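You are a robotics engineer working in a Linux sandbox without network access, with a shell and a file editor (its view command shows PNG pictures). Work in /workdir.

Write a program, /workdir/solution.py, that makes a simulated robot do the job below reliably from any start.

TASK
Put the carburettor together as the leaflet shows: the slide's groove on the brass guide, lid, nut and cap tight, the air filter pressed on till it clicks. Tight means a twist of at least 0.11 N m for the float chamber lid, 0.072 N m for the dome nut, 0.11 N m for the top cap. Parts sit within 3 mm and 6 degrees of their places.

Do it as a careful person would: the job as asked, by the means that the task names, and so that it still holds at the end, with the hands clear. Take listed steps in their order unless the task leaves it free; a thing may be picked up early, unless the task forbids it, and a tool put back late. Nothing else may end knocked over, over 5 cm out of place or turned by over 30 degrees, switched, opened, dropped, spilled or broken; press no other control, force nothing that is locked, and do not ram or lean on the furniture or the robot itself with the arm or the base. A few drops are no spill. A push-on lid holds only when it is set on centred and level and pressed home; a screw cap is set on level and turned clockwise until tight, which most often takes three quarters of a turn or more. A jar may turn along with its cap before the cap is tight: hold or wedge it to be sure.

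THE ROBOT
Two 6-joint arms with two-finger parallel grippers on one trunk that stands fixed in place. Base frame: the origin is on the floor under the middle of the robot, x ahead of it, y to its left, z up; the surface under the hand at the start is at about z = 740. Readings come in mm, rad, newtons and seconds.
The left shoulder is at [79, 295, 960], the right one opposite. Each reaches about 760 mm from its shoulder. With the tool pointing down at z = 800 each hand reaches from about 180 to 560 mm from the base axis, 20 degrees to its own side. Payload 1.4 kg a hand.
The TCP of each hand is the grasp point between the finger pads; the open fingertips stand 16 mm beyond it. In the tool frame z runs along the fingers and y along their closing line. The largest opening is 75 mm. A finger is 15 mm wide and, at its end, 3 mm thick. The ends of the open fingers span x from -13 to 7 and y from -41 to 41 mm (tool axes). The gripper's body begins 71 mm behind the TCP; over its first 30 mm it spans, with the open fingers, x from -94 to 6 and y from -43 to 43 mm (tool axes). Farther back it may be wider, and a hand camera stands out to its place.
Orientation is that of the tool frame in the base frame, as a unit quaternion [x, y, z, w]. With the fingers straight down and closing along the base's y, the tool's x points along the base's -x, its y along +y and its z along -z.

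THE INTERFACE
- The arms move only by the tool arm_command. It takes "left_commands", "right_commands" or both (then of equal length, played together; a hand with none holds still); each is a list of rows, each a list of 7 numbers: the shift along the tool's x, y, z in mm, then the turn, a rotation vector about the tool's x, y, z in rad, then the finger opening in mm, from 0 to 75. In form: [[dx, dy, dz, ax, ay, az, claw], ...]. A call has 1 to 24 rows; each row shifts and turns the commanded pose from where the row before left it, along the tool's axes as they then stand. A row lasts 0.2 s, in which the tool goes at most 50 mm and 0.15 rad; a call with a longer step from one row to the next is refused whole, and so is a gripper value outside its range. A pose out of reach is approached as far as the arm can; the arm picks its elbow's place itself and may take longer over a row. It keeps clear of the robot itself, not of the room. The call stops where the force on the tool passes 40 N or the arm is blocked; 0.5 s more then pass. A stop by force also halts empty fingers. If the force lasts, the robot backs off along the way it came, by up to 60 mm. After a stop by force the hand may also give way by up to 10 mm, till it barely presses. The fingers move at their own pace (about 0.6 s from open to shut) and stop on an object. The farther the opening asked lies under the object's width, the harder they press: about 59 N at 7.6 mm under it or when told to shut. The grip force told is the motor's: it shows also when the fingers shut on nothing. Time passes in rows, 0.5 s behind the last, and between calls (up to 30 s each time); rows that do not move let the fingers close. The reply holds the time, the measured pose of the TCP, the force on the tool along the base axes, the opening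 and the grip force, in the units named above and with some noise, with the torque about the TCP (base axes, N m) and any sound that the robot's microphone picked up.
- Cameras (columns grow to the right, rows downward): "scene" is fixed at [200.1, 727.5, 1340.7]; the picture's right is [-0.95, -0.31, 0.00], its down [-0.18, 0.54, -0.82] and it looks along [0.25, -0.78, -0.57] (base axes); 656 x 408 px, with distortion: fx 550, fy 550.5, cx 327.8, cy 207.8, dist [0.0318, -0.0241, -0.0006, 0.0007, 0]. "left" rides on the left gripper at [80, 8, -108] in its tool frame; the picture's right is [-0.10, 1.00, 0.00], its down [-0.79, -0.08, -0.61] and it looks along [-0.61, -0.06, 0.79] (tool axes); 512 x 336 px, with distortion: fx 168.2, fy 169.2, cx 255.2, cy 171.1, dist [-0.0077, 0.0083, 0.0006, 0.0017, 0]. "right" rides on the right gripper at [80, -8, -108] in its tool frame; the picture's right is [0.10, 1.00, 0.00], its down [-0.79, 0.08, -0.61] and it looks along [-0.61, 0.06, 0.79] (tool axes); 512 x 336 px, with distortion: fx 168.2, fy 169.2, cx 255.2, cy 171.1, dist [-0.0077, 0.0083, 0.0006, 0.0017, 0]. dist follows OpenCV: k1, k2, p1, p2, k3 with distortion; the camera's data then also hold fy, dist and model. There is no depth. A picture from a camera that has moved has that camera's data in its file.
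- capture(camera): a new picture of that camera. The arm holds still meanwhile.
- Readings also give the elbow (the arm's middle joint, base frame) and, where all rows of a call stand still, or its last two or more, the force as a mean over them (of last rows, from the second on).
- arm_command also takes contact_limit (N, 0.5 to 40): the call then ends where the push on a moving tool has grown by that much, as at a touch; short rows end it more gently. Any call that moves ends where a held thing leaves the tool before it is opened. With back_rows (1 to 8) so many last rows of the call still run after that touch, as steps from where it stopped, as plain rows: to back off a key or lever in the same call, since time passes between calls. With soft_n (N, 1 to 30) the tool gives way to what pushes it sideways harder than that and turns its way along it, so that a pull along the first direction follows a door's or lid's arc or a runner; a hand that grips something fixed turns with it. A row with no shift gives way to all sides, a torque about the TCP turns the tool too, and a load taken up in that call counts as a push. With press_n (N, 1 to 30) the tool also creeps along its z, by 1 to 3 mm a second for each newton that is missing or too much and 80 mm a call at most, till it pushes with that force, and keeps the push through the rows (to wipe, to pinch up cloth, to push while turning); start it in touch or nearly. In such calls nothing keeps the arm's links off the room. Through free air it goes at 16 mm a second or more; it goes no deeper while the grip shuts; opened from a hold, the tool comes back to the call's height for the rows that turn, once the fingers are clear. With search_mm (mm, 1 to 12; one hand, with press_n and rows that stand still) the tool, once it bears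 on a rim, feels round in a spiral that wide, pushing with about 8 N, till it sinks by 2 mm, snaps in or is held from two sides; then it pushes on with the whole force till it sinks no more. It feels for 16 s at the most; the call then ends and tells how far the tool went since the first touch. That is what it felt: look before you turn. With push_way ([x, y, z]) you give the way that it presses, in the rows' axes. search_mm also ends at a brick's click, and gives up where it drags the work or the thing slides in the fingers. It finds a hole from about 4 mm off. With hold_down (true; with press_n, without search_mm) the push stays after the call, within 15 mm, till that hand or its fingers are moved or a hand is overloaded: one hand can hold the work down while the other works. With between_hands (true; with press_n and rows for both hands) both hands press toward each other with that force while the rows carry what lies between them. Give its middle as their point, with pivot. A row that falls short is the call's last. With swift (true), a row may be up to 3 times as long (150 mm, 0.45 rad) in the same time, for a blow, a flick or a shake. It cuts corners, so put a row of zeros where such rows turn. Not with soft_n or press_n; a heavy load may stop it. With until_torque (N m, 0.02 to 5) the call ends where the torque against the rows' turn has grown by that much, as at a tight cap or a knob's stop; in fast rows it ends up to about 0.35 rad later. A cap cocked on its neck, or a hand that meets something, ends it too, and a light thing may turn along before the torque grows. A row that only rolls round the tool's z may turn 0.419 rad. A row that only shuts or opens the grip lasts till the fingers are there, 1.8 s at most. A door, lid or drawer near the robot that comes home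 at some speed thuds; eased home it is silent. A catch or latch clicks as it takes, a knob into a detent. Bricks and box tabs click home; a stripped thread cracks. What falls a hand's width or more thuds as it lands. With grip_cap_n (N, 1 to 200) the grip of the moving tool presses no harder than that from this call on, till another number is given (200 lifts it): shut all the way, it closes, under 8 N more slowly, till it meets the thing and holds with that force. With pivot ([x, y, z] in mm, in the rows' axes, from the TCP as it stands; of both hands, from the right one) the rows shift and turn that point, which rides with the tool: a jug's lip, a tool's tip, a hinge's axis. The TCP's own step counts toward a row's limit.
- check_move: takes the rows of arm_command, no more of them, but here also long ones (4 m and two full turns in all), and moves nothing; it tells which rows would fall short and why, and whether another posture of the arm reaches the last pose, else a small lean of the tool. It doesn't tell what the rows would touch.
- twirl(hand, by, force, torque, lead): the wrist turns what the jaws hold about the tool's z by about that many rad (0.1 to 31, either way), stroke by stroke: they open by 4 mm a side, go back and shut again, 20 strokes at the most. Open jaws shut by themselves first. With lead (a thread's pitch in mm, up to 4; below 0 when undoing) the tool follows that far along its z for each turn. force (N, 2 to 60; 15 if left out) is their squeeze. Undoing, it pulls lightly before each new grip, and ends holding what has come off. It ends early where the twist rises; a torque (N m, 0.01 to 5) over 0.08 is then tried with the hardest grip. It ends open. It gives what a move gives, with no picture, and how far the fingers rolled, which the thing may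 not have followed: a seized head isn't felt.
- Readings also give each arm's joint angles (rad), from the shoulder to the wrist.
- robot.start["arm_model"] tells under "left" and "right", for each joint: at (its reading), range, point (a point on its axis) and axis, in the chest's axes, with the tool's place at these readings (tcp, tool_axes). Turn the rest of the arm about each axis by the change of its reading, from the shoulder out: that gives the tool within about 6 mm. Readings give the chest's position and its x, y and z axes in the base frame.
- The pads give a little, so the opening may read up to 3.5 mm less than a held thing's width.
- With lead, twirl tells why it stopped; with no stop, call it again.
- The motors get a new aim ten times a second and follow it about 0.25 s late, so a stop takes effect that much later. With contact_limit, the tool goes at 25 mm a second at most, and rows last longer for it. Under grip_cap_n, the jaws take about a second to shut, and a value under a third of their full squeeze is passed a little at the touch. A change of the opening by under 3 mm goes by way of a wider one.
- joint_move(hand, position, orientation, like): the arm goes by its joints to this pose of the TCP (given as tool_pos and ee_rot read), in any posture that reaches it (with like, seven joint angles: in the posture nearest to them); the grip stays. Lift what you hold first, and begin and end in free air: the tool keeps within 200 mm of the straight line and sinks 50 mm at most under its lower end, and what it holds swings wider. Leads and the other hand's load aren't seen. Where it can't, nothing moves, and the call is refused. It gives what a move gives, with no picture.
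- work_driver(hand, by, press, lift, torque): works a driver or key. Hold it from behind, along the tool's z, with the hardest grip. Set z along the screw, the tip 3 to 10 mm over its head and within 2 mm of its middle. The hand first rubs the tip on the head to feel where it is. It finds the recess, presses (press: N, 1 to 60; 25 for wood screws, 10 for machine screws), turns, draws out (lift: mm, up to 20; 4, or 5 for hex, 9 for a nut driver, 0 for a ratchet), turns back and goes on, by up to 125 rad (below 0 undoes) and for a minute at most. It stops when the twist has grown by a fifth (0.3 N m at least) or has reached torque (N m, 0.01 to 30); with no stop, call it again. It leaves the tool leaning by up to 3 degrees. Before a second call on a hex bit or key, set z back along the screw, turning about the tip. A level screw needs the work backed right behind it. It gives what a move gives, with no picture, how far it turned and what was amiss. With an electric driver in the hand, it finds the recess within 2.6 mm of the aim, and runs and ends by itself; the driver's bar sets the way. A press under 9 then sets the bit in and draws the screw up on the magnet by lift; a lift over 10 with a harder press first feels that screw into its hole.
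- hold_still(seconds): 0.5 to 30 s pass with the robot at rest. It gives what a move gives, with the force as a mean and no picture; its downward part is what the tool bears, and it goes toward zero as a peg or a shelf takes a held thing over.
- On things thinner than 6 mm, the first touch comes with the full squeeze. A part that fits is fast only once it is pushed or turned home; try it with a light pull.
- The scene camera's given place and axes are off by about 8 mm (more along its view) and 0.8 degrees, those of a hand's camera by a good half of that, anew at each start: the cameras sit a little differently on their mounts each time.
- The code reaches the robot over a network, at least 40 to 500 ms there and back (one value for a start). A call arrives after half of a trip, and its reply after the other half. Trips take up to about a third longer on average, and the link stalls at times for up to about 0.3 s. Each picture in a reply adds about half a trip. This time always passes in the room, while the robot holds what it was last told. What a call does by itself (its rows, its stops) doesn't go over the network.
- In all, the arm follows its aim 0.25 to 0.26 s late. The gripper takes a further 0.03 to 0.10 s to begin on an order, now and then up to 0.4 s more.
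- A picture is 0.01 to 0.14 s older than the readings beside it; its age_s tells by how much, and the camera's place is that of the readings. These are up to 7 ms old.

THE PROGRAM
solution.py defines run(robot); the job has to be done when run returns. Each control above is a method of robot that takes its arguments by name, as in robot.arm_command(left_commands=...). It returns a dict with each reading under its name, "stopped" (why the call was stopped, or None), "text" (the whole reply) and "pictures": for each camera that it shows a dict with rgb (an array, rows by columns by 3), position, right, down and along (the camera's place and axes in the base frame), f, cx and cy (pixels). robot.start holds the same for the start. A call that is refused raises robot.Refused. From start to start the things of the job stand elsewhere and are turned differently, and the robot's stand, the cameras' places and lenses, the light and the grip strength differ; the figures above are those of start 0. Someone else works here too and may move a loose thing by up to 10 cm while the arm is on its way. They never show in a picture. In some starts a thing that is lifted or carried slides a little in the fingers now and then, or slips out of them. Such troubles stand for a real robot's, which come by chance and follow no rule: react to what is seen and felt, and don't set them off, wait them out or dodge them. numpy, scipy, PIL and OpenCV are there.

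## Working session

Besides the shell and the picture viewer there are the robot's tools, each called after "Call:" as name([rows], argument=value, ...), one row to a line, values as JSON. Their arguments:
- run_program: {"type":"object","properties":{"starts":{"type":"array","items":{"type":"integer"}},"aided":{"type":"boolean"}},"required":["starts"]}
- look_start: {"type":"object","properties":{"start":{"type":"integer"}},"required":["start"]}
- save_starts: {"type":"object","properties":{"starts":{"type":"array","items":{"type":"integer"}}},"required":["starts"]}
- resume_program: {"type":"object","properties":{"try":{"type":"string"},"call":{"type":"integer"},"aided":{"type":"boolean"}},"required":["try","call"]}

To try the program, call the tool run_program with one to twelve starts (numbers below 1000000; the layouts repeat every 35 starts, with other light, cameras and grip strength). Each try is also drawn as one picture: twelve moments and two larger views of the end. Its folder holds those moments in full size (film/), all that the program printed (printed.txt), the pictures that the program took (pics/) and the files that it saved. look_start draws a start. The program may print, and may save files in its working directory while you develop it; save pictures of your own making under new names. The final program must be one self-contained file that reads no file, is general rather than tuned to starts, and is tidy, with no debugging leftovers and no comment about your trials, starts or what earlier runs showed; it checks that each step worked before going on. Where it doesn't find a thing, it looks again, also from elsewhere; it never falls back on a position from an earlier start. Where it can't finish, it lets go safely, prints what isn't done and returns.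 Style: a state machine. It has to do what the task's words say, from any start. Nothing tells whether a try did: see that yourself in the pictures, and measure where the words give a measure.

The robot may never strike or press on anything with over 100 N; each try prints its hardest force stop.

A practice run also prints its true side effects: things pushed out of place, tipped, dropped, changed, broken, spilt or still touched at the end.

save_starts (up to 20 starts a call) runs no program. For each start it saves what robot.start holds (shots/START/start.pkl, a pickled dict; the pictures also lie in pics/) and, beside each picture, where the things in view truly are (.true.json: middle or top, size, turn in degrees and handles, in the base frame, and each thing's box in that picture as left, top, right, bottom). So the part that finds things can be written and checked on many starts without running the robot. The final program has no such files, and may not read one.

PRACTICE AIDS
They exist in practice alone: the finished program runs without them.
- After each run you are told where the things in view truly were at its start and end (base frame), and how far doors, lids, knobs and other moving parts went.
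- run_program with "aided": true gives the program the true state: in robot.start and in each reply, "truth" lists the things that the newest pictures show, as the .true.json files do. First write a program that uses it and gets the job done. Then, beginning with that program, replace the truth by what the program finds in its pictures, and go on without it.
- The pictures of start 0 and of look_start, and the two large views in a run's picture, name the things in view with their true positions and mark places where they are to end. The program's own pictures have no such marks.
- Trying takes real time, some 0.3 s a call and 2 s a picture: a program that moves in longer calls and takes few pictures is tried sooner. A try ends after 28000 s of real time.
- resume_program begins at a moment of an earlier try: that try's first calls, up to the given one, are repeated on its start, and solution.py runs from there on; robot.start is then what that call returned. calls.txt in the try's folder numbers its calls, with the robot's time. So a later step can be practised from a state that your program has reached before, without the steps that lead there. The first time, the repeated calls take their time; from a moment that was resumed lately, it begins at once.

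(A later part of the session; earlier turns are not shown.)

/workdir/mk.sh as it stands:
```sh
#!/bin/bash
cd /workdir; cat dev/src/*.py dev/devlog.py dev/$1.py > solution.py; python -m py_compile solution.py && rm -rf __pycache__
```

View /workdir/view/a.png

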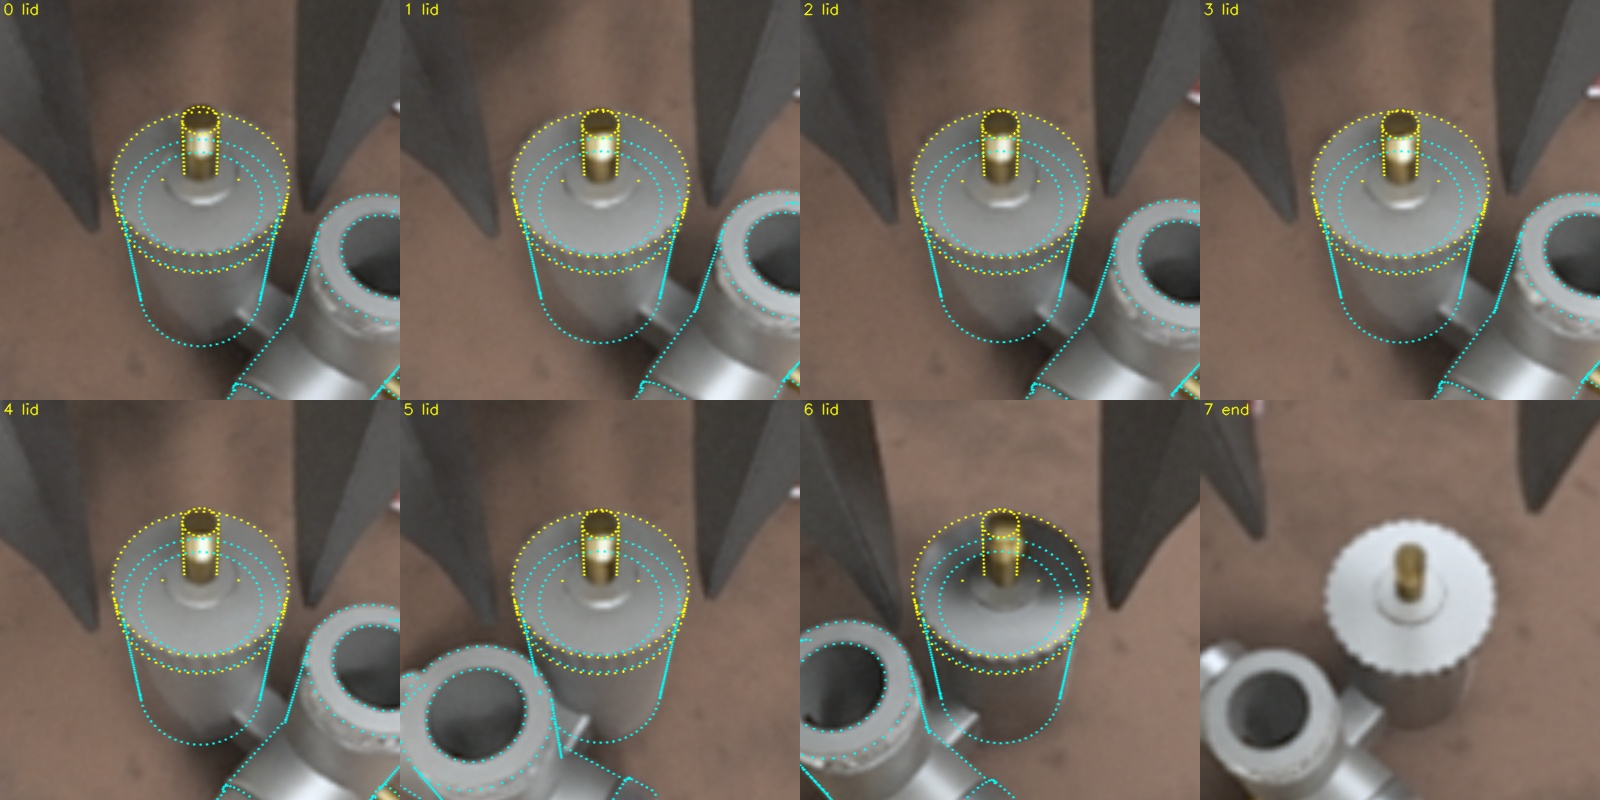

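```bash
cd /workdir; ls; ls dev dev/src; wc -l dev/src/*.py dev/*.py; cat dev/mk.sh
```

```text
dev
mk.sh
pics
runs
shots
solution.py
start0
view
dev:
bodyP.pkl
cal0.pkl
cal1.pkl
cal13.pkl
cal16.pkl
cal17.pkl
cal19.pkl
cal20.pkl
cal21.pkl
cal23.pkl
cal31.pkl
cal33.pkl
cal9.pkl
common.py
devlog.py
e1.py
e2.py
e3.py
e4.py
e5.py
e6.py
fing.py
flex.py
kin.py
leaf.py
lib0.py
meas.py
off.py
poses005.pkl
poses006.pkl
sheet.py
slam0.py
snaps.py
src
t1.py
t10.py
t2.py
t3.py
t4.py
t5.py
t6.py
t7.py
t8.py
t9.py
v.py
views0.pkl
x.py

dev/src:
00_head.py
10_arm.py
20_view.py
30_shape.py
40_parts.py
50_bench.py
  104 dev/src/00_head.py
  366 dev/src/10_arm.py
  254 dev/src/20_view.py
  192 dev/src/30_shape.py
   33 dev/src/40_parts.py
   52 dev/src/50_bench.py
   30 dev/common.py
   62 dev/devlog.py
   14 dev/e1.py
   17 dev/e2.py
   30 dev/e3.py
   17 dev/e4.py
   11 dev/e5.py
    5 dev/e6.py
   58 dev/fing.py
   47 dev/flex.py
   47 dev/kin.py
    6 dev/leaf.py
   37 dev/lib0.py
   47 dev/meas.py
   40 dev/off.py
   11 dev/sheet.py
   88 dev/slam0.py
    5 dev/snaps.py
    7 dev/t1.py
   10 dev/t10.py
   25 dev/t2.py
   17 dev/t3.py
    5 dev/t4.py
   11 dev/t5.py
   27 dev/t6.py
    9 dev/t7.py
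    8 dev/t8.py
   21 dev/t9.py
   14 dev/v.py
   51 dev/x.py
 1778 totalcat: dev/mk.sh: No such file or directory
```

```bash
cd /workdir/dev; cat src/00_head.py src/10_arm.py
```

```text
"""Assembles the carburettor with two soft arms that are steered by their hand cameras."""
import cv2
import numpy as np
from scipy import sparse
from scipy.optimize import linear_sum_assignment
from scipy.sparse.linalg import spsolve
from scipy.spatial import ConvexHull
from scipy.spatial.transform import Rotation

TABLE = 740.0                      # height of the bench top; lengths are in mm, angles in rad
UP = np.array([0.0, 0.0, 1.0])
DEG = np.pi / 180
LEVER = 200.0                      # mm that one rad counts for where shifts and turns are mixed


class Trouble(Exception):
    """A step did not work out."""


# ---------------------------------------------------------------- geometry

def turn(vector):
    return cv2.Rodrigues(np.asarray(vector, float))[0]


def turn_vector(matrix):
    return Rotation.from_matrix(matrix).as_rotvec()


def about_z(angle):
    return turn([0, 0, angle])


def wrap(angle, period=2 * np.pi):
    return (angle + period / 2) % period - period / 2


def unit(vectors):
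    return vectors / np.maximum(np.linalg.norm(vectors, axis=-1, keepdims=True), 1e-9)


def length(vector):
    return float(np.linalg.norm(vector))


def heading(vector):
    return float(np.arctan2(vector[1], vector[0]))


def blur(image, sigma):
    return cv2.GaussianBlur(image, (0, 0), sigma)


class Pose:
    """A place p and an orientation R."""

    def __init__(self, p=(0, 0, 0), R=None):
        self.p = np.array(p, float)
        self.R = np.eye(3) if R is None else np.array(R, float)

    def __matmul__(self, other):
        return Pose(self.p + self.R @ other.p, self.R @ other.R)

    def __call__(self, points):
        return np.asarray(points, float) @ self.R.T + self.p

    def inverse(self):
        return Pose(-self.R.T @ self.p, self.R.T)

    def shifted(self, shift):
        return Pose(self.p + shift, self.R)

    def raised(self, height):
        return self.shifted(UP * height)

    def stepped(self, step):
        """This pose after a step of six numbers: a shift, and a turn times LEVER."""
        return Pose(self.p + step[:3], turn(step[3:] / LEVER) @ self.R)

    def step_to(self, other):
        return np.r_[other.p - self.p, LEVER * turn_vector(other.R @ self.R.T)]

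    def turned_about(self, point, vector):
        R = turn(vector)
        return Pose(point + R @ (self.p - point), R @ self.R)

    @property
    def yaw(self):
        return heading(self.R[:, 0])

    @property
    def tilt(self):
        return float(np.arccos(np.clip(self.R[2, 2], -1, 1)))


def standing(x, y, yaw=0.0):
    return Pose([x, y, TABLE], about_z(yaw))


def tool_axes(yaw, lean=0.0):
    """Fingers down with the camera looking along yaw; a lean swings the fingertips that way."""
    return about_z(yaw) @ turn([0, -lean, 0]) @ np.diag([-1.0, 1.0, -1.0])


# ---------------------------------------------------------------- the hand's shape

class Block:
    """A convex piece of the hand."""

    def __init__(self, corners):
        self.corners = np.array(corners, float)
        hull = ConvexHull(self.corners)
        self.planes = np.unique(hull.equations.round(6), axis=0)
        ends = self.corners[hull.simplices]
        self.skin = np.unique(np.linspace(ends, np.roll(ends, 1, 1), 7).reshape(-1, 3).round(3), axis=0)

    def heights(self, points):
        return points @ self.planes[:, :3].T + self.planes[:, 3]

    def distance(self, points):
        return self.heights(points).max(-1)

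    def hides(self, points, eye, margin):
        start, end = self.heights(points) - margin, self.heights(eye) - margin
        crossing = start / np.where(np.abs(start - end) < 1e-9, 1e-9, start - end)
        enter = np.where(start > 0, np.where(end < 0, crossing, 2), 0).max(1)
        return enter < np.where((end > 0) & (start <= 0), crossing, 1).min(1)


def box(xs, ys, zs):
    return Block([(x, y, z) for x in xs for y in ys for z in zs])


# A finger in slices of (z, its far edge's x, its thickness), from the pad's face outward.
FINGER_SLICES = [(16, -4, 3), (3, -15, 5), (-57, -71, 26)]
FINGERS = {side: [Block([(x, side * y, z) for z, far, thick in pair for x in (7, far) for y in (0, thick)])
                  for pair in zip(FINGER_SLICES, FINGER_SLICES[1:])] for side in (-1, 1)}
PALM = [box((-94, 7), (-45, 45), (-101, -57)), box((-78, -10), (-34, 34), (-200, -101))]
CAMERA = Block([(x, y, z) for x, z in ((0, -110), (0, -150), (72, -92), (98, -108), (112, -135), (80, -155))
                for y in (-30, 30)])


def hand_blocks(opening):
    """The blocks of fingers and palm, each with its shift in the tool frame."""
    fingers = [(block, np.array([0, side * opening / 2, 0])) for side in FINGERS for block in FINGERS[side]]
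    return fingers + [(block, np.zeros(3)) for block in PALM]


class Hand:
    """A hand at one place and opening."""

    def __init__(self, pose, opening):
        self.pose, self.blocks = pose, hand_blocks(opening)
        self.to_tool = pose.inverse()

    def hides(self, points, eye, margin=1.2):
        points, eye = self.to_tool(points), self.to_tool(eye)
        return np.any([block.hides(points - at, eye - at, margin) for block, at in self.blocks], 0)

    def clearance(self, points):
        points = self.to_tool(points)
        return min(block.distance(points - at).min() for block, at in self.blocks + [(CAMERA, 0)])

    def skin(self):
        return self.pose(np.vstack([block.skin + at for block, at in self.blocks + [(CAMERA, 0)]]))


# ---------------------------------------------------------------- the arms

class Link:
    """The robot's controls; keeps the newest readings and the sounds heard."""

    def __init__(self, robot):
        self.robot = robot
        self.readings = robot.start
        self.sounds = []

    def call(self, name, **arguments):
        reply = getattr(self.robot, name)(**arguments)
        if "left_tool_pos" in reply:
            self.readings = reply
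        self.sounds += [str(reply[key]) for key in reply if "sound" in key or "heard" in key]
        return reply


class Arm:
    """One arm, steered joint by joint: each motor's aim leads by what friction holds back."""

    JOINTS = [0, 1, 3, 4, 5, 6]
    STIFFNESS = np.array([80.0, 80.0, 80.0, 10.0, 10.0, 10.0])            # N m per rad
    FRICTION = np.array([11.0, 29.0, 17.0, 23.0, 24.0, 15.0]) / 1000      # rad of lag, play included
    PLAY = np.array([3.6, 2.0, 0.0, 1.5, 3.0, 0.0]) / 1000                # rad that a link lags its motor
    SCATTER = np.array([3.0, 3.5, 5.0, 3.5, 3.0, 3.5]) / 1000             # rad by which a joint misses
    BIAS_GAIN = np.array([0.15, 0.3, 0.5, 0.3, 0.15, 0.15])
    FRICTION_GAIN = np.array([0.2, 0.35, 0.15, 0.25, 0.3, 0.3])

    def __init__(self, link, side):
        self.link, self.side = link, side
        start = link.readings
        model = start["arm_model"][side]
        chest = Pose(start["chest position"], np.array(start["chest axes"]).T)
        self.zero = np.array(model["at"])[self.JOINTS]
        self.range = np.array(model["range"])[self.JOINTS]
        self.points = chest(np.array(model["point"])[self.JOINTS])
        self.axes = unit(np.array(model["axis"])[self.JOINTS] @ chest.R.T)
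        axes = Rotation.from_matrix(np.array(model["tool_axes"]).T).as_matrix()
        self.tool_at_zero = chest @ Pose(model["tcp"], axes)
        self.base = self.points[0]
        self.seen_mount = self.tool_at_zero.inverse() @ given_pose(start["pictures"][side])
        self.cast = grey_of_gripper(start["pictures"][side])
        self.errors = np.zeros(15)          # joint offsets, the camera's step off its mount, the base's shift
        self.drift = Pose()                 # what the newest picture adds to the calibrated model
        self.aim = self.zero.copy()
        self.claw = 75.0
        self.bias = np.zeros(6)
        self.friction = self.FRICTION.copy()

    # -- kinematics

    def chain(self, q):
        """The tool's pose at these joint angles, and each joint's point and axis."""
        R, p = np.eye(3), np.zeros(3)
        points, axes = np.empty((6, 3)), np.empty((6, 3))
        for j in range(6):
            points[j], axes[j] = R @ self.points[j] + p, R @ self.axes[j]
            R = R @ turn(self.axes[j] * (q[j] - self.zero[j]))
            p = points[j] - R @ self.points[j]
        return Pose(p, R) @ self.tool_at_zero, points, axes

    def jacobian(self, q, point=None):
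        tool, points, axes = self.chain(q)
        at = tool.p if point is None else point
        return tool, np.vstack([np.cross(axes, at - points).T, LEVER * axes.T])

    def invert(self, pose, seed):
        q = np.array(seed, float)
        for _ in range(25):
            tool, J = self.jacobian(q)
            miss = tool.step_to(pose)
            if np.abs(miss).max() < 0.01:
                return q
            step = np.linalg.solve(J.T @ J + 4 * np.eye(6), J.T @ miss)
            q += step * min(1, 0.5 / np.abs(step).max())
        return None

    @property
    def offsets(self):
        return self.errors[:6] / LEVER

    @property
    def mount(self):
        return self.seen_mount.stepped(self.errors[6:12])

    def model_tool(self, q):
        return self.chain(q + self.offsets)[0].shifted(self.errors[12:])

    def model_camera(self, q):
        return self.model_tool(q) @ self.mount

    def pose_at(self, q):
        """Where the tool truly is when the joints read q."""
        return self.drift @ self.model_tool(q)

    def solve(self, pose, seed=None, margin=0.08):
        """The readings at which the tool truly is at pose, or None if that is out of reach."""
        pose = (self.drift.inverse() @ pose).shifted(-self.errors[12:])
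        q = self.invert(pose, (self.q if seed is None else seed) + self.offsets)
        if q is None:
            return None
        q = q - self.offsets
        return q if self.room(q) > margin else None

    def room(self, q):
        """How far the joints are from their ends and the elbow from stretching out."""
        return float(min((q - self.range[:, 0]).min(), (self.range[:, 1] - q).min(), q[2] - 0.45))

    def seed_for(self, pose):
        """A rough posture for a tool pose."""
        way = heading(pose.p - self.base)
        across = pose.R[:, 1]
        roll = wrap(heading(across) - np.pi / 2 - way)
        sign = self.axes[0, 2]
        return np.array([sign * way, 0.6, 1.4, 0.9, np.pi / 2, -sign * roll])

    # -- readings

    def reading(self, name):
        return self.link.readings[self.side + "_" + name]

    @property
    def motors(self):
        """The joint readings, sharpened with the finer reading of the tool's place."""
        q = np.array(self.reading("joint angles"))[self.JOINTS]
        tool, J = self.jacobian(q)
        J = J[:3]
        return q + J.T @ np.linalg.solve(J @ J.T + 1e4 * np.eye(3), self.reading("tool_pos") - tool.p)

    @property
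    def q(self):
        """The joint angles behind the gears' play."""
        motors = self.motors
        return motors - self.PLAY * np.clip((self.aim - motors - self.bias) / (0.5 * self.FRICTION), -1, 1)

    @property
    def pose(self):
        return self.pose_at(self.q)

    @property
    def opening(self):
        return float(self.reading("opening"))

    # -- moving

    def rows_to(self, aims, claw):
        """Rows that take the motors' aim through the given joint angles."""
        rows, here, last = [], self.chain(self.aim)[0], self.aim
        for aim in aims:
            size = np.abs(here.step_to(self.chain(aim)[0]))
            count = int(max(length(size[:3]) / 40, length(size[3:]) / LEVER / 0.13)) + 1
            for i in range(1, count + 1):
                there = self.chain(last + (aim - last) * i / count)[0]
                step = here.inverse() @ there
                rows.append([*step.p.tolist(), *turn_vector(step.R).tolist(), float(claw)])
                here = there
            last = aim
        return rows

    def play(self, aims, claw=None, **options):
        """Sends the aims; if the call is cut short, finds out where the aim was left."""
        self.claw = self.claw if claw is None else claw
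        aims = [np.clip(aim, self.range[:, 0] + 0.01, self.range[:, 1] - 0.01) for aim in aims]
        rows = self.rows_to(aims, self.claw)
        self.aim = aims[-1]
        for i in range(0, len(rows), 24):
            reply = self.link.call("arm_command", **{self.side + "_commands": rows[i:i + 24]}, **options)
            if reply["stopped"] or any("reach" in key for key in reply):
                self.regain_aim()
                return False
        return True

    def regain_aim(self):
        q = self.motors
        tool = self.chain(q)[0]
        self.link.call("joint_move", hand=self.side, position=tool.p.tolist(),
                       orientation=Rotation.from_matrix(tool.R).as_quat().tolist(),
                       like=np.insert(q, 2, 0.0).tolist())
        self.aim = q

    def lead(self, way):
        return self.bias + way * self.friction

    def strain(self, q, force, point):
        """How far the aims must lie beyond q for a point of the tool to push with a force."""
        J = self.jacobian(q + self.offsets, self.chain(q + self.offsets)[0](point))[1]
        return J[:3].T @ force / 1000 / self.STIFFNESS

    def push(self, path, forces, point, rest=1):
        """Moves along a path of angles while a point of the tool pushes with the forces."""
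        aims, held, way = [], self.q, np.zeros(6)
        for i, (q, force) in enumerate(zip(path, forces)):
            ahead = path[min(i + 1, len(path) - 1)] - held
            way = np.clip(0.5 * way + ahead / 0.008, -1, 1)
            aims.append(q + self.lead(0.8 * way) + self.strain(q, force, point))
            held = q
        return self.play(aims + aims[-1:] * rest)

    def relax(self, claw=None):
        """Puts the aims where the joints are, so that the arm pushes on nothing."""
        aim = self.q + self.bias
        self.play([(self.aim + aim) / 2, aim], claw)

    def follow(self, path, claw=None, rest=1):
        """Moves the joints along a path of angles, the aim leading each joint the way it goes."""
        held = since = self.q
        aim, way, aims = self.aim, np.zeros(6), []
        for i, q in enumerate(path):
            ahead = path[min(i + 2, len(path) - 1)] - held
            new = np.where(np.abs(ahead) > 0.003, np.sign(ahead), way)
            if i == 0:
                aims.append(np.where(new != 0, held + self.lead(0.8 * new), aim))
            since, way = np.where(new != way, held, since), new
            held = np.where((q - held) * way > 0, q, held)
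            aim = np.where(way != 0, held + self.lead(way), aim)
            aims.append(aim)
        done = self.play(aims + aims[-1:] * rest, claw)
        if done:
            self.learn(way, (self.q - since) * way > 0.006, np.abs(held - since) > 0.006)
        return done

    def learn(self, way, slid, should_slide):
        """Joints that slid show how far they lag behind the aim; those that stuck, how far at least."""
        surprise = self.aim - self.q - self.lead(way)
        surprise = np.where(slid | should_slide, np.clip(surprise, -0.015, 0.015), 0)
        self.bias = np.clip(self.bias + self.BIAS_GAIN * surprise, -0.03, 0.03)
        self.friction = np.clip(self.friction + self.FRICTION_GAIN * surprise * way,
                                0.4 * self.FRICTION, 2 * self.FRICTION)

    def line(self, goal, pace, start=None):
        """Joint angles along a straight line of the tool, pace mm apart."""
        q = self.q if start is None else start
        here = self.pose_at(q)
        step = here.step_to(goal)
        count = int(np.ceil(max(length(step[:3]), 1.3 * length(step[3:]), 0.1) / pace))
        path = []
        for i in range(1, count + 1):
            q = self.solve(here.stepped(step * i / count), q, margin=0.0)
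            if q is None:
                return None
            path.append(q)
        return path

    def swing(self, goal, claw=None):
        """Goes to joint angles in free air, easing in and out."""
        start = self.q
        count = int(np.ceil(np.abs(goal - start).sum() / 0.1)) + 2
        share = np.linspace(0, 1, count + 1)[1:]
        share = 0.6 * share + 0.4 * share * share * (3 - 2 * share)
        return self.follow([start + (goal - start) * s for s in share], claw)

    def glide(self, goal, pace=6.0, claw=None):
        """Moves the tool in a straight line."""
        path = self.line(goal, pace)
        if path is None:
            raise Trouble("a straight move is out of reach")
        return self.follow(path, claw)

    def miss(self, goal, point=(0, 0, 0)):
        """The shift that takes a point of the tool to where it is at goal."""
        return goal(point) - self.pose(point)

    def trim(self, goal, allowed, point=(0, 0, 0), spare=None, tries=8):
        """Nudges single joints till a point of the tool is at its goal.

        allowed: the miss that may remain along and about the base axes (mm and degrees).
        spare: a joint that stays as it is and will take up its share of the miss later."""
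        scale = np.array(allowed, float) * [1, 1, 1, DEG * LEVER, DEG * LEVER, DEG * LEVER]
        for attempt in range(tries + 1):
            q, pose = self.q, self.pose
            miss = np.r_[self.miss(goal, point), pose.step_to(goal)[3:]]
            J = self.jacobian(q + self.offsets, self.chain(q + self.offsets)[0](point))[1]
            if spare is not None:
                keep = np.eye(6) - np.outer(J[:, spare], J[:3, spare] @ np.eye(3, 6)) / length(J[:3, spare]) ** 2
                miss, J = keep @ miss, keep @ J
            miss, J = miss / scale, J / scale[:, None]
            if np.abs(miss).max() < 1 or attempt == tries:
                return np.abs(miss).max() < 1
            best = (np.inf, None)
            for choice in np.mgrid[(slice(2),) * 6].reshape(6, -1).T[1:].astype(bool):
                if spare is None or not choice[spare]:
                    A = J[:, choice]
                    step = np.zeros(6)
                    step[choice] = np.linalg.solve(A.T @ A + 20 * np.eye(choice.sum()), A.T @ miss)
                    noise = ((A * self.SCATTER[choice]) ** 2).sum()
                    cost = ((miss - J @ step) ** 4).sum() ** 0.5 + 0.4 * noise + 0.02 * choice.sum()
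                    best = min(best, (cost, step), key=lambda option: option[0])
            self.nudge(best[1])

    def nudge(self, step):
        """Turns joints by small angles; a step too small to break a joint loose starts with one back."""
        q = self.q
        small = (step != 0) & (np.abs(step) < 0.008)
        back = q + np.where(small, step, 0) + small * 0.014 * np.sign(self.jacobian(q)[1][2] + 1e-9)
        goal = q + step
        count = int(np.abs(step).max() / 0.04) + 2
        self.follow([back] * (3 * small.any()) + list(np.linspace(back, goal, count + 1)[1:]))

    def grip(self, claw, **options):
        self.play([self.aim] * 2, claw, **options)
```

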